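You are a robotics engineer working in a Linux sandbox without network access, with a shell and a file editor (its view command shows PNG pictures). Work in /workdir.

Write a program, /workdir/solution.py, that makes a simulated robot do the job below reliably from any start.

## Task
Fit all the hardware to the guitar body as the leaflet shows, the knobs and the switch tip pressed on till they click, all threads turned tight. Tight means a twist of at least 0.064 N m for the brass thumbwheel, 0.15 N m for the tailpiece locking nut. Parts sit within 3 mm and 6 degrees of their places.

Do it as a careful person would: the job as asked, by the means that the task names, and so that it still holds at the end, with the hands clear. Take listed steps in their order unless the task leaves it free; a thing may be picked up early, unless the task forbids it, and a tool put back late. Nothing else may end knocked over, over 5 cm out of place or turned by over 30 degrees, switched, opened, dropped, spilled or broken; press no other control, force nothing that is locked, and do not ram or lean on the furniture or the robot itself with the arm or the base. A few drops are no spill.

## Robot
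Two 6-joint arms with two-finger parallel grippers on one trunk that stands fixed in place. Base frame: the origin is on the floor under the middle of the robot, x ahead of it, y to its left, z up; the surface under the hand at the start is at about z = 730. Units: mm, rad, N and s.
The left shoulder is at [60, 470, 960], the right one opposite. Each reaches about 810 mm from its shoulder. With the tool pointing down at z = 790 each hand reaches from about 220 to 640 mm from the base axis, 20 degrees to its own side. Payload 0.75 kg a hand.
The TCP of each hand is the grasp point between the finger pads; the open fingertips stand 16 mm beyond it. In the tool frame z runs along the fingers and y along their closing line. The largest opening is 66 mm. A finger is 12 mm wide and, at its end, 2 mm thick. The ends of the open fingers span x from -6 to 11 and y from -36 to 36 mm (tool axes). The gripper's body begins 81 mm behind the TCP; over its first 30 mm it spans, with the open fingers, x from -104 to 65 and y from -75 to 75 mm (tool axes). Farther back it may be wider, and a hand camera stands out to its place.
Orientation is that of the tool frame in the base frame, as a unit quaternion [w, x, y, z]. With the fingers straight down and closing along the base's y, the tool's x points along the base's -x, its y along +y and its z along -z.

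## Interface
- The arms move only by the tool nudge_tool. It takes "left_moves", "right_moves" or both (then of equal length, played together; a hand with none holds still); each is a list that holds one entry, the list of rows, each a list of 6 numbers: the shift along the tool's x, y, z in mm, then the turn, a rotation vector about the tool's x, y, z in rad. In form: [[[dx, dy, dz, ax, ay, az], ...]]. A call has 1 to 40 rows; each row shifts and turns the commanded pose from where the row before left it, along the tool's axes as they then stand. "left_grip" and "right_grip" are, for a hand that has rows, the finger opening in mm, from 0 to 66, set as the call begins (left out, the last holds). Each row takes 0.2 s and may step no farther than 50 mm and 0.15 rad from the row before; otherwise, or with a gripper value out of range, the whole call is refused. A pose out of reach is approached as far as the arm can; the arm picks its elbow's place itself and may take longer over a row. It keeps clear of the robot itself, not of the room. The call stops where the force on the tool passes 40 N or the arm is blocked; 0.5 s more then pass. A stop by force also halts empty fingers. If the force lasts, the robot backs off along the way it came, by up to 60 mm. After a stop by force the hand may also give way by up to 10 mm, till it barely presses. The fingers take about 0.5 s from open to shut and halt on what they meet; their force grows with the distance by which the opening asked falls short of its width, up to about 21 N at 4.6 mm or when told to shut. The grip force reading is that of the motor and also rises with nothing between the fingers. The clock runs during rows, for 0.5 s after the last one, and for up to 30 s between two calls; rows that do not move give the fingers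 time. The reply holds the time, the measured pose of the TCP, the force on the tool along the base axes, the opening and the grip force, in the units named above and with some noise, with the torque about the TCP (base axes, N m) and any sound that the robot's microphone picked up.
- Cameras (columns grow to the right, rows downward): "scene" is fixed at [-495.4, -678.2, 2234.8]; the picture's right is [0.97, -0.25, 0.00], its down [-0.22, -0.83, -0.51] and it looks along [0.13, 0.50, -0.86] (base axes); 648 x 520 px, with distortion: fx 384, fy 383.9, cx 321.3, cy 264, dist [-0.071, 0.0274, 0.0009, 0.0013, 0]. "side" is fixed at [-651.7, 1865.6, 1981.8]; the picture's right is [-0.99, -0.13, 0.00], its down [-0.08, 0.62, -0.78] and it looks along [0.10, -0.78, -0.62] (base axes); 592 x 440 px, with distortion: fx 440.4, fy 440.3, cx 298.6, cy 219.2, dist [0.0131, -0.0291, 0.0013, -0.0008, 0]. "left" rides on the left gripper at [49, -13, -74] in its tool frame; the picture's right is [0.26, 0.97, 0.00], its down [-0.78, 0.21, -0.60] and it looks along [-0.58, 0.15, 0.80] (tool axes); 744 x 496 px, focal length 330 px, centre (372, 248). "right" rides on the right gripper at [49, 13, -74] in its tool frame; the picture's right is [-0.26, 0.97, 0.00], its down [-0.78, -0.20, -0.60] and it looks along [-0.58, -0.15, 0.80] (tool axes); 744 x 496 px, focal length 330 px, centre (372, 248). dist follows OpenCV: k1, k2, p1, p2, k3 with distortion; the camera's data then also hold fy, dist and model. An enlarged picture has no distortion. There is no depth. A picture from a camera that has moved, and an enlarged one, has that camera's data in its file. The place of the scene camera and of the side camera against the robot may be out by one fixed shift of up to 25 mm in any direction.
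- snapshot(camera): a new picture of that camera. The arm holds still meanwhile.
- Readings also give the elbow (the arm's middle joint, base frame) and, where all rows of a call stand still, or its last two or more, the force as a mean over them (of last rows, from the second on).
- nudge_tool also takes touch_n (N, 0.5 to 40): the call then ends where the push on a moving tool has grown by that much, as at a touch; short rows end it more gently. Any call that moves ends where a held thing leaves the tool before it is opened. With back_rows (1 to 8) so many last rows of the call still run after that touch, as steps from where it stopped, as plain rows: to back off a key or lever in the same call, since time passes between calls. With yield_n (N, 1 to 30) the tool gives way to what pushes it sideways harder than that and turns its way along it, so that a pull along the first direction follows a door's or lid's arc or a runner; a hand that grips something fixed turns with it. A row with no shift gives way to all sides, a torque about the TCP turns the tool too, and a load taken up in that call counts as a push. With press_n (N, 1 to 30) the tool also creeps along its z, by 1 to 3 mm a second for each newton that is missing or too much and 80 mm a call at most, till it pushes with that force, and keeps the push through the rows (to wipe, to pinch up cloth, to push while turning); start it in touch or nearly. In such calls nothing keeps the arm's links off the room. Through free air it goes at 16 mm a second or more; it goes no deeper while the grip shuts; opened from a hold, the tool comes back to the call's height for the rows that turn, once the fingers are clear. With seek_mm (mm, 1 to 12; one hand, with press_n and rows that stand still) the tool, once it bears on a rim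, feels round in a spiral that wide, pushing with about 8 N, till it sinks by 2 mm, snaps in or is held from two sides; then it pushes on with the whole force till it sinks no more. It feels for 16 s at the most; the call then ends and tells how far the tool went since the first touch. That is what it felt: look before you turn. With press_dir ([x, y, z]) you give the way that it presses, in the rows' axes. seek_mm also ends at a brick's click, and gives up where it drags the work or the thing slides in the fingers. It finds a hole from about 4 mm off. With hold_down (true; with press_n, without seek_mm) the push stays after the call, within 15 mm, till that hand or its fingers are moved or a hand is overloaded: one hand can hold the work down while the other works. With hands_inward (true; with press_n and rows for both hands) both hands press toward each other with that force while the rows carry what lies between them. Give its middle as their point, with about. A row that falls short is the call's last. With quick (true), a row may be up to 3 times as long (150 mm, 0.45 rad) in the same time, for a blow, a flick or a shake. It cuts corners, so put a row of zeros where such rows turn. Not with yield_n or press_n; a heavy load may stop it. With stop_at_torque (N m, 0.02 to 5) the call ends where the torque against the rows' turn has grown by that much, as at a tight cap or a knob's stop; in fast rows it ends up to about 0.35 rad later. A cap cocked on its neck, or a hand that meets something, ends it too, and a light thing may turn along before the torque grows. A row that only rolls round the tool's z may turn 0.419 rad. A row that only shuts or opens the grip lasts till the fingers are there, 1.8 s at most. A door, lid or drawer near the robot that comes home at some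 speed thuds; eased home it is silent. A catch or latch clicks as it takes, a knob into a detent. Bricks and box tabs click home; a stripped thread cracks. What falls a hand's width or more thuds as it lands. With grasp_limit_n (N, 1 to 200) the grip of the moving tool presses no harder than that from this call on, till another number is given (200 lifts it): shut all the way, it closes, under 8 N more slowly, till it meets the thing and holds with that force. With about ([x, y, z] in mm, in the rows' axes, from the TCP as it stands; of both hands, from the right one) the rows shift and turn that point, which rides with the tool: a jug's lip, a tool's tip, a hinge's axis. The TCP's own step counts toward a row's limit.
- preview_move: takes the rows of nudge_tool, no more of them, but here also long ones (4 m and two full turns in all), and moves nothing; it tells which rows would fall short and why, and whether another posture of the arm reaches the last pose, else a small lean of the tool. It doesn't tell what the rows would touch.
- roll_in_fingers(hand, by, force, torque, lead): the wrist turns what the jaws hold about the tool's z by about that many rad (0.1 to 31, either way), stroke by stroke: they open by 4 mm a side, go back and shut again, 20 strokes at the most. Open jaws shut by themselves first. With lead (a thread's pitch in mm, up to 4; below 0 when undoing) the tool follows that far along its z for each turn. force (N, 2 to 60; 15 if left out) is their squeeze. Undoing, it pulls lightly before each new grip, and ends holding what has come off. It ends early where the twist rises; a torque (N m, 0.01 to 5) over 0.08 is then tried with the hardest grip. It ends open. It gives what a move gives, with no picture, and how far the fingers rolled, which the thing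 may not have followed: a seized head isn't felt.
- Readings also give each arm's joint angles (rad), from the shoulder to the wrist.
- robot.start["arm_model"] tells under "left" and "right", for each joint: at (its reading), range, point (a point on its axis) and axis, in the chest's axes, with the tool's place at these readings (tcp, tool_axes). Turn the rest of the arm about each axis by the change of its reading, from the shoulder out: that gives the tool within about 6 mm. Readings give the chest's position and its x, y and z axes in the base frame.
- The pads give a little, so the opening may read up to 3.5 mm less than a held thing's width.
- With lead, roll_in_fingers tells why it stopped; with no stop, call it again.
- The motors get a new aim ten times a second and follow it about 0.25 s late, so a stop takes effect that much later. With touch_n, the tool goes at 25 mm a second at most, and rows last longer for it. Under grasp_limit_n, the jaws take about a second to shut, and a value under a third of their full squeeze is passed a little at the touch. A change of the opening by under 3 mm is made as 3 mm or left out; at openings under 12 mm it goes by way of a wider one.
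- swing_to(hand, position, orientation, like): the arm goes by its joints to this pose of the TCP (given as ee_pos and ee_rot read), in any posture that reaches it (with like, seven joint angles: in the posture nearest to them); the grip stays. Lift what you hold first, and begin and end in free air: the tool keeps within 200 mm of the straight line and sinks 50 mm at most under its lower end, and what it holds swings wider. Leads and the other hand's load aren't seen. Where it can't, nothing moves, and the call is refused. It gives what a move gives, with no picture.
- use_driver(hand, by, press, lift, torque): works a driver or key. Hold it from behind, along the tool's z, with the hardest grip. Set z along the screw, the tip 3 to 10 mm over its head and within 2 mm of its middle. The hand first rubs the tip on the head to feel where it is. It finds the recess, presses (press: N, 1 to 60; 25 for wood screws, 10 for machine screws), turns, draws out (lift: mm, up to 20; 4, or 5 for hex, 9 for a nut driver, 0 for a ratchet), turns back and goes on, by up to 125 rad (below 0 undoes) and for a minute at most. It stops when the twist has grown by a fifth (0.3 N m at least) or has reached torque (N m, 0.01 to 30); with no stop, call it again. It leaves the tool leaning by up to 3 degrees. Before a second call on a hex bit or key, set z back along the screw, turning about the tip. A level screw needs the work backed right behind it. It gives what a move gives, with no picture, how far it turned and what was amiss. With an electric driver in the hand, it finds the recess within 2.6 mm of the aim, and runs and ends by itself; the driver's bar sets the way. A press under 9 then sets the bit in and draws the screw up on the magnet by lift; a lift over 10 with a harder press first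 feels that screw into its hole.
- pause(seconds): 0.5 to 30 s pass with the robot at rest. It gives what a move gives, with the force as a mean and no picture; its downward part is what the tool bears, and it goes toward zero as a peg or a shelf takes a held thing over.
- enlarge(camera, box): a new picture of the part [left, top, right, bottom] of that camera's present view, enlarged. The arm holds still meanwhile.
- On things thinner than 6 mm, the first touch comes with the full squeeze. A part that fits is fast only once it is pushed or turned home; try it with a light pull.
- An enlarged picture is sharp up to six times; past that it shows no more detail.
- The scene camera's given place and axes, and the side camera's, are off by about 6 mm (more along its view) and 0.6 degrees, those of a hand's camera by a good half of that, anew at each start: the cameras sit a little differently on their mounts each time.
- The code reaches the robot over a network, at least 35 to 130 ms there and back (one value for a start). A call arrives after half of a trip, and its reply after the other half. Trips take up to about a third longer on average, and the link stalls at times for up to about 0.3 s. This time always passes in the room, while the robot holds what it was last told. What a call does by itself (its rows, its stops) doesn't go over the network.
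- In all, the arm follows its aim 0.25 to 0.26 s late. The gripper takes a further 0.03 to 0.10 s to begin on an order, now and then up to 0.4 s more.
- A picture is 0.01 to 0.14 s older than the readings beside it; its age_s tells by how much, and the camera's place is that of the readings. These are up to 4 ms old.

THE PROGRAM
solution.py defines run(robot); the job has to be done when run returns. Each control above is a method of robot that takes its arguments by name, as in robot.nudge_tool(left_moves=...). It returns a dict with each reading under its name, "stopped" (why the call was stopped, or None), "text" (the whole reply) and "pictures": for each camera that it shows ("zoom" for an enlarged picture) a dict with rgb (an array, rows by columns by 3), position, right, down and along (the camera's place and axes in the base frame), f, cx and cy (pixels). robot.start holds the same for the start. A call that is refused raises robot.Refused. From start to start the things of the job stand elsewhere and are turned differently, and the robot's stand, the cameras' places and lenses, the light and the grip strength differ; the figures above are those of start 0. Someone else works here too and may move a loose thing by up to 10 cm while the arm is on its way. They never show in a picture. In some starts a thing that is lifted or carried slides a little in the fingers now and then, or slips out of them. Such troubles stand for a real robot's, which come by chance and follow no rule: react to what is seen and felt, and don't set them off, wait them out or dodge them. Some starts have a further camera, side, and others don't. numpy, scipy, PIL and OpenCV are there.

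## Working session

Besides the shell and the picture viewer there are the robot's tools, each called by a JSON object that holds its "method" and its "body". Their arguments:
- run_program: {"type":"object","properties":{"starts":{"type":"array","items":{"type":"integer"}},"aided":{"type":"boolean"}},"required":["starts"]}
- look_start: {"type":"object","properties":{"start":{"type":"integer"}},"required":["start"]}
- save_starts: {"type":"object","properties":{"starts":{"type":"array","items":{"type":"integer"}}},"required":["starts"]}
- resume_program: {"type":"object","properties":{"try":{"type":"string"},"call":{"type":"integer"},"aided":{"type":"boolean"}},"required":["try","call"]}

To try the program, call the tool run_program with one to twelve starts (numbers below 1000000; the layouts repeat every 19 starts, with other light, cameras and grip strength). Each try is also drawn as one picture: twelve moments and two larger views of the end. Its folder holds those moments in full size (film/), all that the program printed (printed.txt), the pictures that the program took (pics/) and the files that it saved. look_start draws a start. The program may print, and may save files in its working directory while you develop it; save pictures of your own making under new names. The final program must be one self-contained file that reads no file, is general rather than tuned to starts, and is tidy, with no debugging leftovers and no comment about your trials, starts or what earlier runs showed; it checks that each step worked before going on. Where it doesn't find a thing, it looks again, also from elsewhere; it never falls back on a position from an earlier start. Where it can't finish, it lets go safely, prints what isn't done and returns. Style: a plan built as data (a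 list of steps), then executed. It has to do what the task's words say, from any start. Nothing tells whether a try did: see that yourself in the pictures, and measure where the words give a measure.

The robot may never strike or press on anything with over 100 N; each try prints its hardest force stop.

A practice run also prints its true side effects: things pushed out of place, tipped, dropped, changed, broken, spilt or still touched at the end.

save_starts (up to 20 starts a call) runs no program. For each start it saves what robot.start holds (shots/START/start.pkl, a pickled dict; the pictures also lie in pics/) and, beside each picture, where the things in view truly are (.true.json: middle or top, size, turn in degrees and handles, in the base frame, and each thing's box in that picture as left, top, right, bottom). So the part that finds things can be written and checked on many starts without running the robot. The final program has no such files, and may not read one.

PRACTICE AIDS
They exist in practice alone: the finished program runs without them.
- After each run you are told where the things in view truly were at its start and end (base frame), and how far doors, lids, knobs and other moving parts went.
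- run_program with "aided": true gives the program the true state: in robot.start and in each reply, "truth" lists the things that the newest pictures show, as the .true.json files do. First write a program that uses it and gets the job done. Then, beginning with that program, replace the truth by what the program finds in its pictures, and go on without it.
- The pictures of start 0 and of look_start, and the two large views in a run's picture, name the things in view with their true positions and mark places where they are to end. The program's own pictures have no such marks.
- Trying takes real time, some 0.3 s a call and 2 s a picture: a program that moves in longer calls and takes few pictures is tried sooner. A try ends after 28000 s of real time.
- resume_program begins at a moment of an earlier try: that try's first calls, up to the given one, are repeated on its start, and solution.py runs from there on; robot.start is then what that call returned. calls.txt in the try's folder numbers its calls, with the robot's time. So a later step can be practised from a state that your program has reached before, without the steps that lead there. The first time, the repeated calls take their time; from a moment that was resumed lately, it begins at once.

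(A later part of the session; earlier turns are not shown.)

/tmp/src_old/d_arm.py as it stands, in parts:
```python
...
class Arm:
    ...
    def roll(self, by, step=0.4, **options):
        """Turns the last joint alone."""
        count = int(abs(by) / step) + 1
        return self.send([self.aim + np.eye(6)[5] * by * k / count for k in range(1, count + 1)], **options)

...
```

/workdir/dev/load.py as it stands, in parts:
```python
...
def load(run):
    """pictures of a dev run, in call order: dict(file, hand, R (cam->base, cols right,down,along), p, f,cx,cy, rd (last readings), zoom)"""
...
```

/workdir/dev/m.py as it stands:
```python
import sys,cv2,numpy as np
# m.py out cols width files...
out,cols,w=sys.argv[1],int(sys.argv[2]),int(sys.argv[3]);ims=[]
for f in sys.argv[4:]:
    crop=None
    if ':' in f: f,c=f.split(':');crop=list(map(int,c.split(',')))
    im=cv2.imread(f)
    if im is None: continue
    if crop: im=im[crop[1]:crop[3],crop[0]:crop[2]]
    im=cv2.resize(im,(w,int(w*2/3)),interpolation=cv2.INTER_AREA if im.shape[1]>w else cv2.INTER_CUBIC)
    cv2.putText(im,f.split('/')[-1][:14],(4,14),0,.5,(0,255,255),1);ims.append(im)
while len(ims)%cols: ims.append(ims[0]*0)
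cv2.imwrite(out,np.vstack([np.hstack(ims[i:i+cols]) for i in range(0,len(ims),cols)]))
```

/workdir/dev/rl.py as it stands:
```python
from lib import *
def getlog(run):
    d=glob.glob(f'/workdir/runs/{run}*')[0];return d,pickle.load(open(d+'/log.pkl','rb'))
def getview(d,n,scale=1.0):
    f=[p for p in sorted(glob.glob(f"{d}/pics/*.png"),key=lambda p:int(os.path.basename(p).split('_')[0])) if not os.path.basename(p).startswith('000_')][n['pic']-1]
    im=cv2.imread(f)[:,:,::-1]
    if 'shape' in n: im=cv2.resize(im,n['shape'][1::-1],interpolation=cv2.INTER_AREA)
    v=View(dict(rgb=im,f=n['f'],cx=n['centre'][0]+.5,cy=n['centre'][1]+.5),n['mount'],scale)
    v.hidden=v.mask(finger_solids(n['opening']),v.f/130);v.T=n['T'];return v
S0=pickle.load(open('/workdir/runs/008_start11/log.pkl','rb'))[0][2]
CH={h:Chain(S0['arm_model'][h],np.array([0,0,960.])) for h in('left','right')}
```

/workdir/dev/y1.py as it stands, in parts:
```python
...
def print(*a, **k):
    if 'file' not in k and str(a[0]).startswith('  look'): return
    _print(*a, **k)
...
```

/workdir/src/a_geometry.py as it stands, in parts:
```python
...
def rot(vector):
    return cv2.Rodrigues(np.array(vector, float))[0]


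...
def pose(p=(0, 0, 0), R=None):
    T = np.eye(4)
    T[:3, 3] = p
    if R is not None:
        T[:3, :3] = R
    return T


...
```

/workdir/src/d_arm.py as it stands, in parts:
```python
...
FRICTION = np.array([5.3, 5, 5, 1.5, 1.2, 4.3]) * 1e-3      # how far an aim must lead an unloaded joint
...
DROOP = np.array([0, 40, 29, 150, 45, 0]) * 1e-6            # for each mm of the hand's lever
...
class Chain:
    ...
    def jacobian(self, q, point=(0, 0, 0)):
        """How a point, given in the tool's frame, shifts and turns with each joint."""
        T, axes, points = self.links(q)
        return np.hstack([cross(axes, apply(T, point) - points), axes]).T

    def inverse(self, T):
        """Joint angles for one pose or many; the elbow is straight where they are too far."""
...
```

```bash
cd /workdir; cat src/f_sight.py; grep "  look" runs/032_start1007/detail.txt | awk -F'[][]' '{print}' | sed -n '/^\[131[0-9]/,/^\[1372/p' | cut -c1-120
```

```text
# ----------------------------------------------------------------------------
# Seeing: where a hand is against the guitar, and where a part is.
# ----------------------------------------------------------------------------
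def find_guitar(view):
    """Searches a picture from high up for the guitar on its board; gives its pose as seen."""
    least = view.image.min(2)
    red, green, blue = np.moveaxis(view.image / (view.image.mean(2, keepdims=True) + 20), 2, 0)
    cues = np.clip(np.dstack([(least - cv2.morphologyEx(least, cv2.MORPH_OPEN, np.ones((9, 9)))) / 60,
                              ((green + blue) / 2 - red) / 0.2 * (green > 0.8 * blue),
                              (red - blue) / 0.4 - 1]), 0, 1).astype(np.float32)
    cell, half, span, eye = 4.0, np.array([300, 450]), 200, view.T[:3, 3]
    x, y = np.meshgrid(*[np.arange(-h - span, h + span, cell / 2) for h in half], indexing="ij")
    grid = np.dstack([x, y, np.full_like(x, TOP)])
    uv = view.project(grid)
    seen = view.sees(uv.reshape(-1, 2)).reshape(x.shape) & (view.depth(grid) > 20)
    above = cv2.resize(view.sample(uv, cues) * seen[..., None], None, fx=0.5, fy=0.5, interpolation=cv2.INTER_AREA)
    x0, x1, y0, y1 = BOARD
    body = binding(200)[0][:, :2]
    board = eye[:2] + (np.array([(x0, y0), (x1, y0), (x1, y1), (x0, y1)]) - eye[:2]) * (eye[2] - TOP) / eye[2]
    best = -np.inf, None
    for yaw, scale in product(np.arange(-16, 17, 4) * DEG, (0.9, 0.95, 1.0, 1.05, 1.1)):
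        R = about_axis(2, yaw)
        outline, slab = [((p @ R[:2, :2].T * scale + half) / cell)[:, ::-1].round().astype(np.int32)
                         for p in (body, board)]
        white, teal, warm = np.zeros((3, *(2 * half / cell).astype(int)), np.float32)
        cv2.polylines(white, [outline], False, 8)
        cv2.fillPoly(teal, [slab], 0.08)
        cv2.fillPoly(teal, [outline], -0.04)
        cv2.fillPoly(warm, [outline], 0.05)
        ridge = cv2.GaussianBlur(white, (0, 0), 1.8) - cv2.GaussianBlur(white, (0, 0), 5)
        pattern = np.dstack([ridge, teal - 0.04, warm - 0.02])
        _, score, _, (j, i) = cv2.minMaxLoc(cv2.matchTemplate(above, pattern, cv2.TM_CCORR))
        if score > best[0]:
            middle = np.array([i * cell - span, j * cell - span, TOP])
            best = score, pose(eye + (middle - eye) / scale - TOP * EZ, R)
    return best[1]


def look(arm, bench, search=False):
    """Takes a picture and corrects from the guitar's edges in it where the hand is thought to be."""
    H, prior = arm.doubt()
    view, tool = arm.view(), arm.tool
    mask = view.mask([apply(tool @ arm.held.T, arm.held.kind.corners)], 6, view.hidden) if arm.held else view.hidden
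    guess = find_guitar(view) if search else np.eye(4)
    eye = apply(inverse(guess), view.T[:3, 3])
    sight = eye - GUITAR_EDGES[:, :3]
    resolved = (sight[:, 2] > (sight ** 2).sum(1) / 900) | (GUITAR_EDGES[:, 2] < FLOOR) | search
    E = GUITAR_EDGES[resolved & bench.in_sight(GUITAR_EDGES[:, :3], eye)]
    spread = np.sqrt(np.diag(prior))
    reach = 3 * view.f * (spread[:3].max() / max(view.T[2, 3] - TOP, 60) + spread[3:].max())
    fits = []
    for widen in (1, 2.5):
        rounds = [r for r in (25, 25, 16, 10, 6, 4) if r <= max(reach * widen, 6)] + [3, 2]
        fits.append(fit_edges([view], E, guess, np.linalg.inv(prior * widen ** 2), rounds, [mask],
                              tool[:3, 3], np.eye(4)))
        if fits[-1].support > 0.8:
            break
    fit = max(fits, key=lambda f: f.support)
    view.located = fit.support > 0.6 and fit.count >= 25
    if view.located:
        arm.correct(H, prior, inverse(fit.T) @ tool, fit.cov)
        view.T = arm.tool @ arm.mount
    view.fit, view.E, view.used = fit, E, mask
    return view


def close_up(arm, points):
    """An enlarged picture of the region of these points, given in the tool's frame; 4 pixels to a mm."""
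    camera = (points - arm.mount[:3, 3]) @ arm.mount[:3, :3]
    uv = 330 * camera[:, :2] / np.maximum(camera[:, 2:], 10) + (372, 248)
    whole = np.array([744, 496])
    size = whole * np.clip(((np.ptp(uv, axis=0) + 30) / whole).max(), 0.28, 0.9)
    corner = np.clip((uv.min(0) + uv.max(0) - size) / 2, 0, whole - size)
    return arm.view([int(v) for v in np.r_[corner, corner + size]], 4.0 * camera[:, 2].mean())


[1310 2326s]   look l p 206 sup 0.83 n 313 [0.1, 1.0, -1.2] sd [0.25, 0.09, 0.18] 
[1315 2336s]   look l p 208 sup 1.00 n 90 [-1.2, 0.0, -0.3] sd [0.88, 0.46, 0.51] 
[1327 2349s]   look l p 211 sup 0.83 n 134 [1.1, -1.8, 3.0] sd [0.22, 0.16, 0.76] 
[1335 2358s]   look l p 213 sup 0.81 n 143 [0.0, -0.0, 0.6] sd [0.18, 0.13, 0.55] 
[1343 2366s]   look l p 215 sup 0.81 n 147 [0.4, 0.3, 1.3] sd [0.18, 0.14, 0.63] 
[1358 2384s]   look l p 218 sup 0.79 n 249 [-0.4, -0.1, -1.1] sd [0.18, 0.12, 0.48] 
[1362 2385s]   look l p 220 sup 0.79 n 248 [-0.1, 0.1, -0.1] sd [0.14, 0.1, 0.35] 
[1366 2387s]   look l p 222 sup 0.79 n 247 [-0.1, -0.1, 0.1] sd [0.16, 0.11, 0.43] 
[1370 2389s]   look l p 224 sup 0.78 n 247 [-0.1, -0.0, 0.1] sd [0.17, 0.11, 0.46] 
[1375 2416s]   look l p 226 sup 0.83 n 88 [-0.6, 1.0, -3.9] sd [0.89, 0.65, 0.34] 
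[1380 2425s]   look l p 228 sup 0.98 n 127 [0.1, 1.7, 0.1] sd [0.35, 0.4, 0.34] 
[1382 2427s]   look l p 229 sup 0.82 n 182 [0.3, -0.9, 0.9] sd [0.33, 0.28, 0.24] 
[1384 2429s]   look l p 230 sup 0.86 n 18 [-0.1, 0.0, -0.1] sd [0.78, 0.57, 0.58] NOT LOCATED
[1386 2441s]   look l p 231 sup 0.99 n 68 [-0.0, 0.3, -0.5] sd [0.53, 0.54, 0.35] 
[1390 2451s]   look l p 233 sup 0.74 n 184 [-0.7, 0.5, -0.9] sd [0.62, 0.16, 0.24] 
[1394 2470s]   look l p 235 sup 0.90 n 98 [1.0, -4.1, -1.0] sd [2.06, 0.7, 0.4] 
[1399 2479s]   look l p 237 sup 0.97 n 129 [-1.5, 4.3, 1.7] sd [0.56, 0.37, 0.35] 
[1401 2481s]   look l p 238 sup 0.86 n 76 [1.2, -0.3, 0.2] sd [0.46, 0.46, 0.68] 
[1403 2486s]   look l p 239 sup 0.95 n 193 [-0.8, -1.8, -0.4] sd [0.4, 0.23, 0.12] 
[1405 2497s]   look l p 240 sup 0.94 n 66 [0.6, 1.1, 0.0] sd [0.51, 0.52, 0.35] 
[1409 2507s]   look l p 242 sup 0.74 n 184 [-0.6, 0.7, -0.5] sd [0.64, 0.16, 0.24] 
[1413 2525s]   look l p 244 sup 0.81 n 88 [0.4, -1.6, 0.3] sd [0.87, 0.59, 0.34] 
[1418 2534s]   look l p 246 sup 0.96 n 106 [-0.5, 1.6, 0.5] sd [0.52, 0.37, 0.4] 
[1420 2537s]   look l p 247 sup 0.98 n 136 [0.4, -0.8, 0.6] sd [0.29, 0.46, 0.18] 
[1422 2539s]   look l p 248 sup 1.00 n 31 [0.1, 1.8, -0.8] sd [2.21, 1.58, 1.55] 
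[1424 2549s]   look l p 249 sup 0.99 n 71 [0.0, -1.6, 0.0] sd [0.54, 0.55, 0.35] 
[1428 2559s]   look l p 251 sup 0.72 n 180 [-0.6, 0.7, -0.5] sd [0.62, 0.16, 0.23] 
[1432 2579s]   look l p 253 sup 0.90 n 98 [1.3, -4.3, -1.4] sd [2.09, 0.71, 0.41] 
```

```bash
cd /workdir/runs/032_start1007; ls *.jpg | tr '\n' ' ' | cut -c1-1500 | tail -c 700; ls pics | tail -3; python3 ../../dev/m.py /tmp/m.png 3 480 173seen.jpg 227seen.jpg 219meas.jpg pics/218_*.png pics/211_*.png 212hold.jpg
```

```text
pg 146hold.jpg 148meas.jpg 150seen.jpg 151hold.jpg 153hold.jpg 155hold.jpg 157hold.jpg 159hold.jpg 161hold.jpg 162hold.jpg 164meas.jpg 166seen.jpg 168seen.jpg 169hold.jpg 171hold.jpg 173seen.jpg 179id.jpg 181id.jpg 183id.jpg 185id.jpg 190id.jpg 192id.jpg 194id.jpg 196id.jpg 201id.jpg 203id.jpg 205id.jpg 207id.jpg 209seen.jpg 210hold.jpg 212hold.jpg 214hold.jpg 216hold.jpg 217hold.jpg 219meas.jpg 221meas.jpg 223meas.jpg 225meas.jpg 227seen.jpg 232id.jpg 234id.jpg 236seen.jpg 241id.jpg 243id.jpg 245seen.jpg 250id.jpg 252id.jpg 254seen.jpg look015.jpg look083.jpg look180.jpg look195.jpg look202.jpg look218.jpg look220.jpg look222.jpg look224.jpg look230.jpg look233.jpg look242.jpg look251.jpg 
966_zoom.png
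974_left.json
974_left.png[ WARN:0@0.020] global loadsave.cpp:275 findDecoder imread_('pics/218_*.png'): can't open/read file: check file path/integrity
[ WARN:0@0.021] global loadsave.cpp:275 findDecoder imread_('pics/211_*.png'): can't open/read file: check file path/integrity
```

```bash
cd /workdir/runs/032_start1007; python3 ../../dev/m.py /tmp/m.png 2 700 173seen.jpg 227seen.jpg 219meas.jpg look218.jpg
```

```text
(no output)
```

View /tmp/m.png

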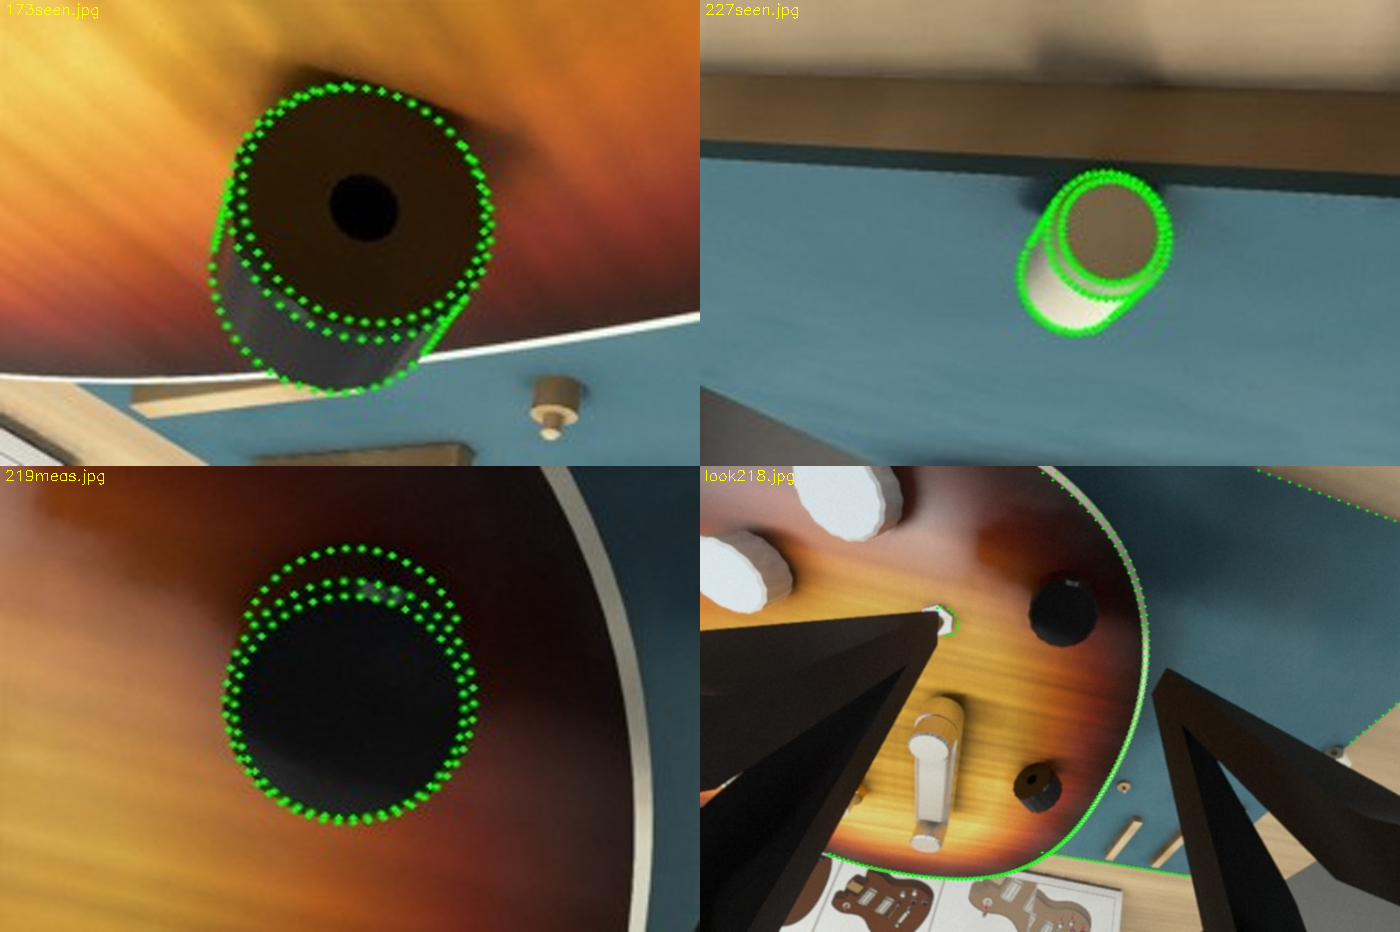

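```bash
cd /workdir; cat > dev/gm.py <<'EOF'
import pickle,sys,re,numpy as np
for d in sys.argv[1:]:
    L=pickle.load(open(f'/workdir/runs/{d}/log.pkl','rb')); steps=[(int(m[1]),m[2]) for l in open(f'/workdir/runs/{d}/detail.txt') if (m:=re.match(r'\[(\d+) \d+s\] STEP (.*)',l))]
    last={}; out=[]
    for e in L:
        if e[0]!='call': continue
        for t in e[4].get('truth',[]):
            if 'guitar' in t['name'] or 'job board' in t['name']:
                v=(*np.round(t['centre'][:2]).astype(int).tolist(),int(t['yaw'])); k=t['name'][0]
                if k in last and last[k][0]!=v:
                    s=[x for n,x in steps if n<e[1]][-1]; out.append(f"{k}{tuple(int(a) for a in np.array(v)-last[k][2])}@{last[k][1]}-{e[1]}:{s[:4]}")
                last[k]=(v,e[1],last[k][2] if k in last else np.array(v))
    print(d[-4:],' '.join(out))
EOF
python3 dev/gm.py $(cd runs; ls -d 032*) | cut -c1-420; sed -n '/^def fit_edges/,/^def best_shift/p' src/b_edges.py; grep -n "GUITAR_EDGES" -B28 src/c_shapes.py | sed -n '/def guitar/,$p' | cut -d- -f2-
```

```text
1007 
1008 
1009 s(-1, 0, 0)@945-946:lock s(0, 0, 0)@954-955:lock s(-1, 0, 0)@1001-1002:lock s(0, 0, 0)@1014-1015:lock s(-1, 0, 0)@1015-1016:lock s(0, 0, 0)@1019-1020:lock s(-1, 0, 0)@1025-1026:lock s(0, 0, 0)@1056-1057:lock s(-1, 0, 0)@1085-1086:lock s(-1, 1, 0)@1093-1094:lock
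1010 s(0, 1, 0)@311-312:thum s(0, 2, 0)@1126-1127:lock s(-1, 2, 0)@1127-1128:lock s(-1, 3, 1)@1179-1180:lock s(-2, 3, 1)@1191-1192:lock
1012 s(-1, 1, 0)@1088-1089:lock
1013 s(0, 1, 0)@207-208:thum s(-1, 1, 0)@311-312:thum s(-1, 2, 0)@416-417:thum
1014 s(0, -1, 0)@1290-1291:swit
1017 s(-1, 0, 0)@420-421:thum s(0, 0, 0)@902-903:lock s(-1, 0, 0)@903-904:lock s(0, 0, 0)@908-909:lock s(-1, 0, 0)@928-929:lock s(0, 0, 0)@932-933:lock s(-1, 0, 0)@942-943:lock s(0, 0, 0)@992-1028:lock
1020 s(-1, 0, 0)@236-369:thum s(0, 0, 0)@740-780:lock s(-1, 0, 0)@805-806:lock s(0, 0, 0)@818-819:lock s(-1, 0, 0)@925-926:lock s(0, 0, 0)@955-956:lock s(-1, 0, 0)@962-993:lock s(0, 0, 0)@1235-1287:blac s(-1, 0, 0)@1427-1428:swit
1024 s(-1, 0, 0)@386-387:thum s(-1, 1, 0)@412-465:thum s(0, 1, 0)@1010-1011:lock s(-2, 2, 1)@1055-1257:lock s(-2, 2, 0)@1477-1478:swit
def fit_edges(views, shape, T, spread, reaches, masks=None, about=None, mean=None, noise=1.2):
    """Moves pose T till a shape's edge samples, fixed or by eye and pixel size, lie on the views' edges.

    `spread` is the prior about pose `mean`: six deviations, or an information matrix.
    `reaches` are the search distances in pixels of the rounds, coarse to fine."""
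    masks = masks or [None] * len(views)
    mean = T if mean is None else mean
    local = np.zeros(3) if about is None else apply(inverse(T), about)
    prior = np.diag(np.array(spread, float) ** -2) if np.ndim(spread) == 1 else spread
    for reach in reaches:
        found, full = [], 1
        for view, mask in zip(views, masks):
            eye = apply(inverse(T), view.T[:3, 3])
            E = shape(eye, norm(eye) / view.f) if callable(shape) else shape
            index, target, normal, contrast, aligned = find_edges(view, moved(E, T), reach, mask)
            trust = E[index, 12] * np.clip((contrast - 3) / 12, 0, 1)
            found.append((view, E[index, :3], target, normal, trust, aligned))
            full += len(E)
        for cutoff in (1.6 * reach, reach, max(0.7 * reach, 1.5)):
            centre = apply(T, local)
            information, hits = prior.copy(), []
            pull = prior @ np.r_[apply(mean, local) - centre, rotvec(mean[:3, :3] @ T[:3, :3].T)]
            for view, points, target, normal, trust, aligned in found:
                P = apply(T, points)
                uv = view.project(P)
                error = ((target - uv) * normal).sum(1)
                in_camera = np.c_[normal * view.f, -((uv - view.centre) * normal).sum(1)]
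                push = in_camera @ view.T[:3, :3].T / np.maximum(view.depth(P), 1)[:, None]
                J = np.c_[push, cross(P - centre, push)]
                w = trust * np.clip(1 - (error / cutoff) ** 2, 0, 1) ** 2 / max(noise, 0.6 * reach) ** 2
                information += J.T @ (J * w[:, None])
                pull += J.T @ (w * error)
                hits.append(np.c_[unit(push[:, :2]), np.clip(2 - abs(error) / 0.9, 0, 1) * (trust > 0.2) * aligned])
            step = np.linalg.solve(information, pull)
            T = shifted(turned(T, step[3:], centre), step[:3])
    hits = np.vstack(hits)
    facing = (hits[:, :2] @ heading(np.arange(12) * np.pi / 12)[:, :2].T) ** 4
    return Fit(T, hits[:, 2].sum() / max(len(hits), 1), (hits[:, 2] @ facing / (facing.sum(0) + 0.1)).min(),
               int(hits[:, 2].sum()), len(hits) / full, np.linalg.inv(information))


def best_shift(view, E, reach, mask=None):
def guitar_edges():
    points, out = binding(330)
    x0, x1, y0, y1 = BOARD
    found = [edges(points + s * 1.08 * out, cross(out, EZ), -s * out, LIGHT) for s in PAIR]
    found.append(rim(x1 - x0, y1 - y0, 8, ((x0 + x1) / 2, (y0 + y1) / 2, 0), TEAL, 5.0))
    found += [rim(71.85, 39.85, 2, (*xy, TOP), -WOOD) for xy in CAVITIES]
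    found += [circle((*xy, TOP + 1.6), 6.1, BLUE) for xy in POSTS]
    found += [circle((*xy, TOP + 3.1), 7.1, BLUE) for xy in STUDS]
    found.append(circle((*SWITCH, TOP + 1), 16.05, LIGHT, 40))
    for xy, out in product(VOLUME_POTS + TONE_POTS, heading(np.arange(6) * np.pi / 3 + np.pi / 2)):
        middle, along = np.r_[xy, TOP + 2.65] + 5.8 * out, 2.5 * cross(EZ, out)
        found.append(line(middle - along, middle + along, -out, BLUE, count=3))
    return np.vstack(found)


142:GUITAR_EDGES = guitar_edges()
```

```bash
cd /workdir; cat dev/calls.py | head -20; show(){ grep -v "  look" runs/032_start$1/detail.txt | awk -v a=$2 -v b=$3 '{n=substr($1,2)+0} n>=a && n<=b' | cut -c1-150; }; echo 1010; show 1010 1100 1135; echo; show 1010 1165 1200; echo 1013; show 1013 195 215; show 1013 295 330
```

```text
from rl import *
import sys
d,L=getlog(sys.argv[1]);a,b=int(sys.argv[2]),int(sys.argv[3])
for e in L:
    if e[0]=='call' and a<=e[1]<=b:
        r=e[4]; s='left' if 'left_moves' in e[3] or e[3].get('hand')=='left' else 'right'
        if 'left_ee_pos' in r: print(e[1],e[2][:5],s[0],len(e[3].get(s+'_moves',[[]])[0]),'g',e[3].get(s+'_grip'),r[s+'_ee_pos'],'F',r[s+'_contact_force'],r[s+'_gripper_width'],np.round(r[s+'_joint angles'],2),(r.get('stopped') or '')[:40])
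    if e[0]=='follow' and a<=e[1]['call']<=b and len(sys.argv)>4: print('     ->',e[1]['path'][-1],'miss',e[1]['miss'][:3])
1010
[1100 1903s]   reach [-0.0, 0.6, 0.7] n 2
[1102 1908s]    stroke 13 z 60.0 pad [-0.7, -0.6, 0.1] tw -0.05 yaw 103
[1105 1914s]   reach [-0.7, 0.5, 0.2] n 1
[1107 1918s]    stroke 13 z 59.8 pad [-0.9, -0.2, -0.4] tw -0.08 yaw 4
[1110 1924s]   reach [-1.0, -0.0, 0.4] n 1
[1112 1929s]    stroke 13 z 59.6 pad [-0.8, 0.4, -0.8] tw -0.10 yaw -95
[1115 1935s]   reach [-0.4, 1.3, -0.6] n 1
[1117 1939s]    stroke 13 z 59.3 pad [-0.8, -0.1, -0.6] tw -0.07 yaw 169
[1120 1946s]   reach [-0.8, 1.3, -0.8] n 1
[1122 1948s]    stroke 5 z 59.2 pad [-1.2, 0.5, -0.8] tw -0.06 yaw 131
[1125 1951s]    gauge 59.2 -> 58.9 [-0.1, 0.0, 58.9] sup 0.88 p 134 T[40.0, 104.0, 59.0] t0
[1126 1953s]   reach [-0.5, 0.8, -0.1] n 1
[1128 1957s]    stroke 13 z 58.7 pad [-0.8, -0.1, -0.2] tw -0.07 yaw 31
[1134 1967s]   reach [2.9, -0.8, 6.7] n 4
[1134 1967s] RECOVER the fingers don't get down

[1166 2023s]   reach [-1.1, 0.9, 0.5] n 3
[1168 2026s]    stroke 5 z 57.5 pad [-0.8, -0.3, 1.1] tw -0.06 yaw -39
[1171 2029s]    gauge 57.5 -> 57.5 [-0.2, 0.0, 57.5] sup 0.90 p 136 T[40.0, 104.0, 57.0] t0
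[1172 2030s]   reach [-1.2, 0.8, -0.7] n 1
[1179 2039s]    wring [-3, -8, -6, -8, -6, -4] pad [-1.5, -0.3, -0.6] yaw -124
[1187 2051s]   reach [0.4, -0.3, -0.4] n 4
[1194 2060s]    wring [4, -4, -8, -7, -5, -6] pad [-2.1, -1.2, -0.6] yaw 149
1013
[199 440s]   reach [-0.6, 0.5, -0.4] n 2
[202 444s]    wring [13, 23] pad [-0.3, 0.2, -0.5] yaw 169
[207 451s]   reach [-0.3, 0.9, -0.7] n 2
[210 454s]    wring [12, 22] pad [0.2, -0.1, -0.1] yaw 169
[214 460s]   reach [1.1, -0.9, 0.1] n 1
[297 577s]  STROKE left tilt 10 deg 165.0
[301 589s]    gauge 48.7 -> 48.5 [-0.1, 0.1, 48.5] sup 0.64 p 41 T[37.0, 49.0, 48.0] t0
[306 595s]   reach [-0.3, 0.5, -1.2] n 4
[308 601s]    stroke 22 z 48.1 pad [0.2, 0.2, -1.1] tw -0.00 yaw -9
[311 608s]   reach [-0.6, 0.6, -0.7] n 1
[313 615s]    stroke 22 z 47.8 pad [0.2, 0.7, -3.8] tw 0.02 yaw -173
[318 625s]   reach [0.7, -1.2, 0.6] n 3
[320 631s]    stroke 22 z 47.4 pad [0.2, 0.8, -1.1] tw 0.03 yaw 22
[323 639s]   reach [-0.7, 0.3, -0.3] n 1
[325 645s]    stroke 22 z 47.0 pad [0.6, 0.9, -0.4] tw 0.07 yaw -142
[328 653s]   reach [0.9, -0.6, -0.8] n 1
[330 657s]    stroke 8 z 46.9 pad [-0.3, 0.7, -0.7] tw 0.04 yaw 158
```

```bash
cd /workdir/dev; export PYTHONPATH=$PYTHONPATH:.; cat rl.py | head -12; python3 calls.py 032_start1010 1123 1134 f 2>&1 | cut -c1-170; python3 calls.py 032_start1010 1178 1181 f | cut -c1-170;  python3 calls.py 032_start1013 309 312 f | cut -c1-170
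```

```text
from lib import *
def getlog(run):
    d=glob.glob(f'/workdir/runs/{run}*')[0];return d,pickle.load(open(d+'/log.pkl','rb'))
def getview(d,n,scale=1.0):
    f=[p for p in sorted(glob.glob(f"{d}/pics/*.png"),key=lambda p:int(os.path.basename(p).split('_')[0])) if not os.path.basename(p).startswith('000_')][n['pic']-1]
    im=cv2.imread(f)[:,:,::-1]
    if 'shape' in n: im=cv2.resize(im,n['shape'][1::-1],interpolation=cv2.INTER_AREA)
    v=View(dict(rgb=im,f=n['f'],cx=n['centre'][0]+.5,cy=n['centre'][1]+.5),n['mount'],scale)
    v.hidden=v.mask(finger_solids(n['opening']),v.f/130);v.T=n['T'];return v
S0=pickle.load(open('/workdir/runs/008_start11/log.pkl','rb'))[0][2]
CH={h:Chain(S0['arm_model'][h],np.array([0,0,960.])) for h in('left','right')}
1123 nudge l 1 g 33.9 [588.2, 105.8, 818.7] F [3.4, -1.6, -0.6] 33.9 [ 0.65  0.89  0.    1.06 -0.23  0.73  0.4 ] 
1124 nudge l 8 g None [590.4, 101.8, 826.8] F [-13.8, 14.4, 1.9] 33.9 [ 0.74  1.08  0.    0.66 -0.5   1.16  1.16] 
     -> [-0.74  1.08  0.66  0.5   1.16 -1.17] miss [-0.01  1.07 -2.76]
1126 nudge l 3 g None [589.9, 103.5, 821.6] F [-3.7, 3.4, 2.1] 33.9 [ 0.74  1.09  0.    0.66 -0.51  1.16  1.17] 
     -> [-0.74  1.08  0.67  0.51  1.15 -1.17] miss [ 0.47 -0.74  0.08]
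1127 nudge l 1 g 0.0 [589.8, 102.9, 821.4] F [-9.0, 8.9, 2.1] 17.0 [ 0.74  1.09  0.    0.66 -0.51  1.16  1.17] 
1128 nudge l 14 g None [588.5, 105.0, 816.3] F [-17.5, 7.9, -0.9] 17.0 [ 0.48  1.06  0.    0.72  0.44  1.11 -1.09] 
     -> [-0.48  1.07  0.7  -0.44  1.12  1.1 ] miss [0.83 0.12 0.19]
1129 nudge l 1 g 33.9 [589.1, 105.8, 816.5] F [3.2, -0.9, -1.5] 33.8 [ 0.48  1.06  0.    0.71  0.44  1.12 -1.09] 
1130 nudge l 16 g None [590.4, 102.2, 826.1] F [-14.1, 14.5, 2.0] 33.8 [ 0.74  1.09  0.    0.65 -0.5   1.17  1.16] 
     -> [-0.74  1.08  0.67  0.5   1.16 -1.17] miss [ 0.05  0.73 -2.65]
1131 nudge l 3 g None [588.8, 103.5, 820.5] F [-0.4, 1.1, -0.9] 33.8 [ 0.74  1.09  0.    0.67 -0.51  1.16  1.17] 
     -> [-0.74  1.09  0.67  0.51  1.15 -1.17] miss [ 1.57 -0.44  1.06]
1132 nudge l 2 g None [592.5, 102.3, 827.4] F [7.2, -6.7, 0.5] 33.8 [ 0.74  1.09  0.    0.65 -0.52  1.16  1.17] 
     -> [-0.75  1.09  0.67  0.51  1.15 -1.17] miss [-2.25  0.48 -5.91]
1133 nudge l 3 g None [588.0, 104.1, 819.4] F [-6.4, 6.1, -0.6] 33.8 [ 0.74  1.08  0.    0.67 -0.51  1.16  1.18] 
     -> [-0.74  1.09  0.67  0.51  1.15 -1.17] miss [ 2.48 -1.07  2.18]
1134 nudge l 3 g None [593.1, 102.0, 828.1] F [-0.7, 1.3, -1.1] 33.8 [ 0.74  1.09  0.    0.65 -0.52  1.16  1.17] 
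     -> [-0.75  1.09  0.67  0.51  1.15 -1.17] miss [-2.75  0.78 -6.67]
1178 nudge l 3 g None [587.1, 105.2, 815.1] F [-15.0, 6.5, 1.0] 16.8 [ 0.53  0.92  0.    0.99  0.32  0.82 -0.68] 
     -> [-0.53  0.93  0.98 -0.32  0.82  0.69] miss [ 1.3  -0.21  0.71]
1179 nudge l 3 g None [587.7, 105.1, 814.8] F [-15.3, 6.6, -0.2] 16.6 [ 0.5   1.    0.    0.83  0.41  1.   -0.98] 
     -> [-0.5   1.01  0.83 -0.42  1.    0.99] miss [1.47 0.44 0.59]
1180 nudge l 1 g 33.9 [591.8, 109.6, 815.3] F [6.4, -2.8, -1.6] 33.6 [ 0.49  1.    0.    0.83  0.41  1.   -0.97] 
1181 nudge l 18 g None [590.7, 104.0, 836.3] F [-15.0, 15.0, 0.4] 33.8 [ 0.74  1.06  0.    0.66 -0.5   1.18  1.16] 
     -> [-0.74  1.07  0.66  0.5   1.17 -1.16] miss [-0.26 -0.28 -1.74]
309 nudge l 1 g 35.8 [482.1, 44.5, 801.8] F [-9.5, 9.0, -1.1] 36.0 [ 0.74  1.12  0.    0.59  0.16  1.41 -1.53] 
310 nudge l 25 g None [484.9, 45.3, 804.5] F [-14.7, 17.7, 2.6] 36.0 [ 0.84  1.11  0.    0.59 -0.18  1.41  1.5 ] 
     -> [-0.85  1.11  0.6   0.19  1.4  -1.5 ] miss [0.27 0.29 0.41]
311 nudge l 2 g None [484.5, 46.2, 802.2] F [9.4, -10.4, 0.5] 36.0 [ 0.84  1.11  0.    0.59 -0.19  1.41  1.5 ] 
     -> [-0.85  1.11  0.6   0.19  1.4  -1.5 ] miss [ 0.55 -0.55  0.75]
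312 nudge l 1 g 0.0 [484.7, 45.8, 799.0] F [12.9, -13.4, -0.5] 18.5 [ 0.84  1.11  0.    0.61 -0.18  1.39  1.51] 
```

```bash
cd /workdir/dev; export PYTHONPATH=$PYTHONPATH:.; cat > t1.py <<'EOF'
from rl import *
d,L=getlog('032_start1010')
np.set_printoptions(precision=1,suppress=True,linewidth=200)
for e in L:
    if e[0]=='follow' and 1110<=e[1]['call']<=1134:
        n=e[1]; J=[0,1,2,4]
        print(n['call'],'want',(n['path'][-1]-n['q0'])[J]*1e3,'aim-q0',(n['aim']-n['q0'])[J]*1e3,'aim-q',(n['aim']-n['q'])[J]*1e3,'err',(n['q']-n['path'][-1])[J]*1e3,'slack',n['sag'][:,1:3].T.ravel()*1e3)
EOF
python3 t1.py
```

```text
1110 want [  0.    3.5  10.6 -12.5] aim-q0 [  1.8 -12.   17.  -21.5] aim-q [  0.9 -17.1  14.3 -19.1] err [ 0.9  1.6 -7.9 10.1] slack [-7.  -5.5  3.9  7. ]
1112 want [262.2 -23.1  45.9 -43.3] aim-q0 [270.6 -38.9  32.4 -49.5] aim-q [ 10.4 -14.  -17.7  -5.3] err [-2.  -1.8  4.1 -0.9] slack [-7.  -5.8  3.9  7. ]
1114 want [-258.1   18.6  -44.5   37.3] aim-q0 [-262.9    2.8  -58.1   31.1] aim-q [ -3.9 -10.6 -17.3  -6.6] err [-1.  -5.2  3.7  0.4] slack [-7.  -5.8  3.9  7. ]
1115 want [ 0.   7.3  0.  -5.3] aim-q0 [  1.8  -8.5  -3.6 -14.3] aim-q [  1.6 -17.7  -1.2 -16. ] err [ 0.1  1.9 -2.4  7. ] slack [-7.  -5.8  3.9  7. ]
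1117 want [261.4 -19.9  37.7 -34.8] aim-q0 [269.7 -36.1  24.1 -41. ] aim-q [ 11.1 -11.3 -23.9   1.2] err [-2.8 -4.9 10.3 -7.4] slack [-7.  -6.2  3.9  7. ]
1119 want [-257.6   19.4  -46.6   40.6] aim-q0 [-262.4    3.2  -60.2   34.4] aim-q [ -5.3 -13.1 -12.   -7.5] err [ 0.5 -3.1 -1.6  1.3] slack [-7.  -6.2  3.9  7. ]
1120 want [ 0.   6.9  0.  -2.7] aim-q0 [  1.8  -9.3  -3.6 -11.7] aim-q [  1.6 -19.6   1.9 -19.8] err [ 0.2  3.4 -5.6 10.8] slack [-7.  -6.2  3.9  7. ]
1122 want [  93.  -203.7  403.6 -448.9] aim-q0 [ 101.4 -247.8  409.9 -459. ] aim-q [ 10.4 -43.6   3.9 -14.1] err [-2.1 -0.5  2.5  3.9] slack [-7.  -6.8  3.9  7. ]
1124 want [ -92.2  194.1 -391.3  427. ] aim-q0 [ -97.   177.2 -405.   420.8] aim-q [ -4.1 -13.7 -10.9  -8. ] err [-0.8 -3.2 -2.7  1.8] slack [-7.  -6.8  3.9  7. ]
1126 want [ 0.   5.9  6.2 -6.2] aim-q0 [  1.8 -10.9  12.6 -15.2] aim-q [  1.1 -17.9   9.5 -15.8] err [ 0.6  1.  -3.1  6.8] slack [-7.  -6.8  3.9  7. ]
1128 want [261.3 -19.3  39.2 -37.4] aim-q0 [269.7 -36.3  25.6 -43.6] aim-q [  9.6  -9.3 -29.8   4.8] err [ -1.2  -7.7  16.2 -11. ] slack [-7.  -7.   3.9  7. ]
1130 want [-260.5   18.5  -43.9   37.1] aim-q0 [-265.3    1.4  -57.5   31. ] aim-q [ -2.9 -21.7   4.5 -22.4] err [ -1.9   4.7 -18.1  16.2] slack [-7.  -7.   3.9  7. ]
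1131 want [  0.   -0.8  18.9 -18.6] aim-q0 [  1.8 -31.2  25.3 -27.6] aim-q [  2.5 -30.3   4.5 -14.5] err [-0.7 -0.1  1.8  5.6] slack [-7.  -7.   3.9  7. ]
1132 want [ 0.  -0.4  0.  -6.7] aim-q0 [  1.8 -31.2  -3.8 -15.7] aim-q [  0.7 -31.4  15.5 -20.2] err [  1.    0.6 -19.3  11.2] slack [-7.  -7.   3.9  6.6]
1133 want [  0.   -0.3  17.5 -10.3] aim-q0 [  1.8 -31.2  23.6 -19.3] aim-q [  2.6 -30.6   0.8 -16.5] err [-0.8 -0.4  5.2  7.5] slack [-7.  -7.   3.9  6.6]
1134 want [ 0.   0.9 -5.6 -6.8] aim-q0 [  1.8 -31.2 -19.2 -15.8] aim-q [  1.4 -32.4   6.1 -18.5] err [  0.4   0.3 -19.7   9.5] slack [-7.  -7.   3.9  5.6]
```

```bash
cd /workdir/dev; export PYTHONPATH=$PYTHONPATH:.; cat > t2.py <<'EOF'
from rl import *
np.set_printoptions(precision=1,suppress=True,linewidth=200)
R=[]
for run in (1007,1009,1010,1012,1013,1024):
  d,L=getlog(f'032_start{run}'); rows=[]
  for e in L:
    if e[0]=='follow' and e[1]['side']=='left':
        n=e[1]; ch=CH['left']; P=np.vstack([n['q0'],n['path']]); dq=np.diff(P,axis=0)
        # last monotone stretch
        way=np.sign(dq[-1]); run_=np.zeros(6)
        for j in range(6):
            for k in range(len(dq)-1,-1,-1):
                if np.sign(dq[k,j])!=way[j]: break
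                run_[j]+=abs(dq[k,j])
        if min(run_[1:3])<0.04: continue
        q=n['q']; droop=DROOP*ch.jacobian(q,(0,0,-130))[2]; lead=FRICTION+.38*abs(droop)
        res=q-(n['aim']-droop-way*lead)      # joint overshoot against nominal model
        b=q[2]-ch.crook; drdb=-ch.upper*ch.fore*np.sin(b)/np.sqrt(ch.upper**2+ch.fore**2+2*ch.upper*ch.fore*np.cos(b))
        rows.append((n['call'],b,res[2]*drdb,(res[1]+res[2]/2)*1e3,way[1],way[2],res[1]*1e3,res[2]*1e3))
  rows=np.array(rows); R.append(rows)
  print(run,'radial mm by time',np.array([np.median(c[:,2]) for c in np.array_split(rows,12)]),'swing',np.array([np.median(c[:,3]) for c in np.array_split(rows,6)]))
R=np.vstack(R)
for lo,hi in ((.3,.5),(.5,.7),(.7,1),(1,1.4),(1.4,2.6)):
    for w in (-1,1):
        m=(R[:,1]>lo)&(R[:,1]<hi)&(R[:,5]==w); m1=(R[:,1]>lo)&(R[:,1]<hi)&(R[:,4]==w)
        print(lo,hi,w,m.sum(),'elbow res %.1f sd %.1f'%(np.median(R[m,7]),R[m,7].std()),'radial %.2f sd %.2f'%(np.median(R[m,2]),R[m,2].std()),'| shoulder %.1f sd %.1f'%(np.median(R[m1,6]),R[m1,6].std()))
EOF
python3 t2.py
```

```text
1007 radial mm by time [-0.  -0.6 -1.6 -1.7 -1.9 -2.1 -1.9 -2.  -2.3 -3.  -3.2 -4.3] swing [0.9 2.  0.8 2.7 3.9 6.3]
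1009 radial mm by time [ 0.2  0.6  1.   0.7  0.   1.2 -0.2  0.4 -0.4 -1.4 -1.2 -1.2] swing [ 0.3  0.4  3.1  3.4 -0.2  1.6]
1010 radial mm by time [-0.2 -0.5 -0.2 -0.5 -0.1 -0.2 -0.1  0.3  0.3  0.7  0.6  0.7] swing [2.1 1.7 1.7 1.8 1.7 0.6]
1012 radial mm by time [ 0.1 -0.3  0.2  0.3  0.1 -0.  -0.2 -1.  -0.7 -0.5 -0.3 -0.7] swing [1.7 1.5 0.9 3.1 1.5 2. ]
1013 radial mm by time [-0.2 -0.  -0.6 -1.2 -1.7 -1.9 -2.1 -2.5 -1.1 -1.8 -1.7 -4.4] swing [1.7 1.9 2.7 2.7 3.1 1. ]
1024 radial mm by time [ 0.3  0.3  0.5  1.1  1.2  1.3  0.4  0.5  0.4  0.4 -0.2 -0.7] swing [2.4 2.8 2.  3.  2.8 1.9]
0.3 0.5 -1 391 elbow res 0.2 sd 13.7 radial -0.01 sd 0.91 | shoulder 1.3 sd 14.4
0.3 0.5 1 3 elbow res 1.1 sd 9.5 radial -0.07 sd 0.58 | shoulder 1.1 sd 6.9
0.5 0.7 -1 173 elbow res 3.5 sd 12.4 radial -0.29 sd 1.00 | shoulder 2.0 sd 6.6
0.5 0.7 1 110 elbow res 3.4 sd 13.1 radial -0.32 sd 1.20 | shoulder -0.6 sd 6.6
0.7 1 -1 87 elbow res -0.2 sd 11.0 radial 0.02 sd 1.31 | shoulder 4.1 sd 4.8
0.7 1 1 125 elbow res -0.6 sd 9.5 radial 0.08 sd 1.11 | shoulder 1.0 sd 5.3
1 1.4 -1 48 elbow res 1.3 sd 6.4 radial -0.21 sd 1.09 | shoulder 2.2 sd 4.2
1 1.4 1 99 elbow res 1.5 sd 8.4 radial -0.24 sd 1.42 | shoulder 0.7 sd 3.2
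1.4 2.6 -1 23 elbow res 3.2 sd 10.1 radial -0.74 sd 2.25 | shoulder -2.0 sd 6.1
1.4 2.6 1 86 elbow res 3.7 sd 8.7 radial -0.82 sd 2.10 | shoulder 0.8 sd 5.4
```

```bash
cd /workdir/dev; export PYTHONPATH=$PYTHONPATH:.; sed -n '1000p' ../runs/032_start1007/calls.txt | cut -c1-300; cat > t3.py <<'EOF'
from rl import *
np.set_printoptions(precision=1,suppress=True,linewidth=200)
for run in (1007,1013):
  d,L=getlog(f'032_start{run}'); ch=CH['left']; C={}; out=[]; last=None
  for e in L:
    if e[0]=='call':
        k=e[3]
        if e[2]=='swing_to' and k['hand']=='left':
            T=pose(k['position'],Rotation.from_quat(np.roll(k['orientation'],-1)).as_matrix()); C={n:T for n in (4,3)}
        elif 'left_moves' in k:
            for r in k['left_moves'][0]:
                for n in C: C[n]=C[n]@pose(np.round(r[:3],1),rot(np.round(r[3:],n)))
    if e[0]=='follow' and e[1]['side']=='left':
        n=e[1]; q=n['q']; droop=DROOP*ch.jacobian(q,(0,0,-130))[2]
        out.append(np.r_[(q-n['aim']+droop)*1e3,(ch.inverse(C[4])-n['aim'])*1e3,(ch.inverse(C[3])-n['aim'])*1e3])
  for c in np.array_split(np.array(out),6): m=np.median(c,0); print(m[:6],m[6:12],m[12:])
EOF
python3 t3.py
```

```text
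1000 1773.8 s nudge_tool
[-0.1 -9.   2.   1.1 -1.1 -1.2] [ 0.  -0.2  0.4 -0.  -0.2  0. ] [ 0.3  3.1 -1.1  2.8 -4.6  9.2]
[-0.6 -9.7  4.9  2.9 -5.3 -4.3] [-0.  -0.2  0.4  0.  -0.2 -0. ] [ 1.6 -4.   5.8  0.7 -2.7 18.1]
[ -0.7 -16.9  19.3   1.3 -14.1  -5.3] [-0.  -0.3  0.5  0.  -0.3 -0. ] [  1.6   2.  -11.3   0.6   8.9  11.5]
[ -0.8 -13.6  22.8   0.5 -19.7 -12.6] [-0.  -0.3  0.7  0.  -0.3 -0.1] [  4.7  20.8 -49.8 -19.1  48.2  22.8]
[ -0.7  -2.6   7.1  -0.2 -13.   -4. ] [-0.  -0.1  0.3 -0.  -0.1  0. ] [  9.   -2.4 -20.7 -31.1  34.9  17. ]
[ -1.3  -8.9  13.8  -1.6 -16.6  -4. ] [ 0.  -0.1  0.3 -0.  -0.2  0. ] [ 14.1   2.9 -15.3 -31.1  31.6  26. ]
[ 0.4  2.9 -0.1  0.2  1.1  0.1] [-0.  -0.2  0.3  0.  -0.1  0. ] [-2.3  1.7 -5.1  2.9  2.2 -6.8]
[  0.4 -11.4   7.    0.8  -1.8   0.8] [ 0.  -0.3  0.3 -0.  -0.1  0. ] [ -4.4  19.  -38.5  11.   40.7 -19. ]
[ -0.5 -12.8  20.9   4.1 -15.3  -6.2] [-0.  -0.4  0.4  0.  -0.1 -0. ] [  -0.2   66.5 -132.4    2.5  103.9    5.4]
[ -1.4  -7.5   8.    6.4 -11.6  -7.8] [-0.  -0.2  0.3  0.  -0.   0. ] [  5.1  19.7 -55.7 -16.2  84.5  23.5]
[ -2.2 -11.4   8.5   9.5  -8.2 -11.9] [-0.  -0.2  0.3 -0.  -0.1  0. ] [  2.6  47.8 -90.8 -17.9  91.1  41.3]
[ -4.9  -7.8   6.6   8.9 -11.1 -17.7] [ 0.  -0.2  0.2 -0.  -0.   0. ] [ 13.    4.3 -37.4 -16.1  86.6  64.5]
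```

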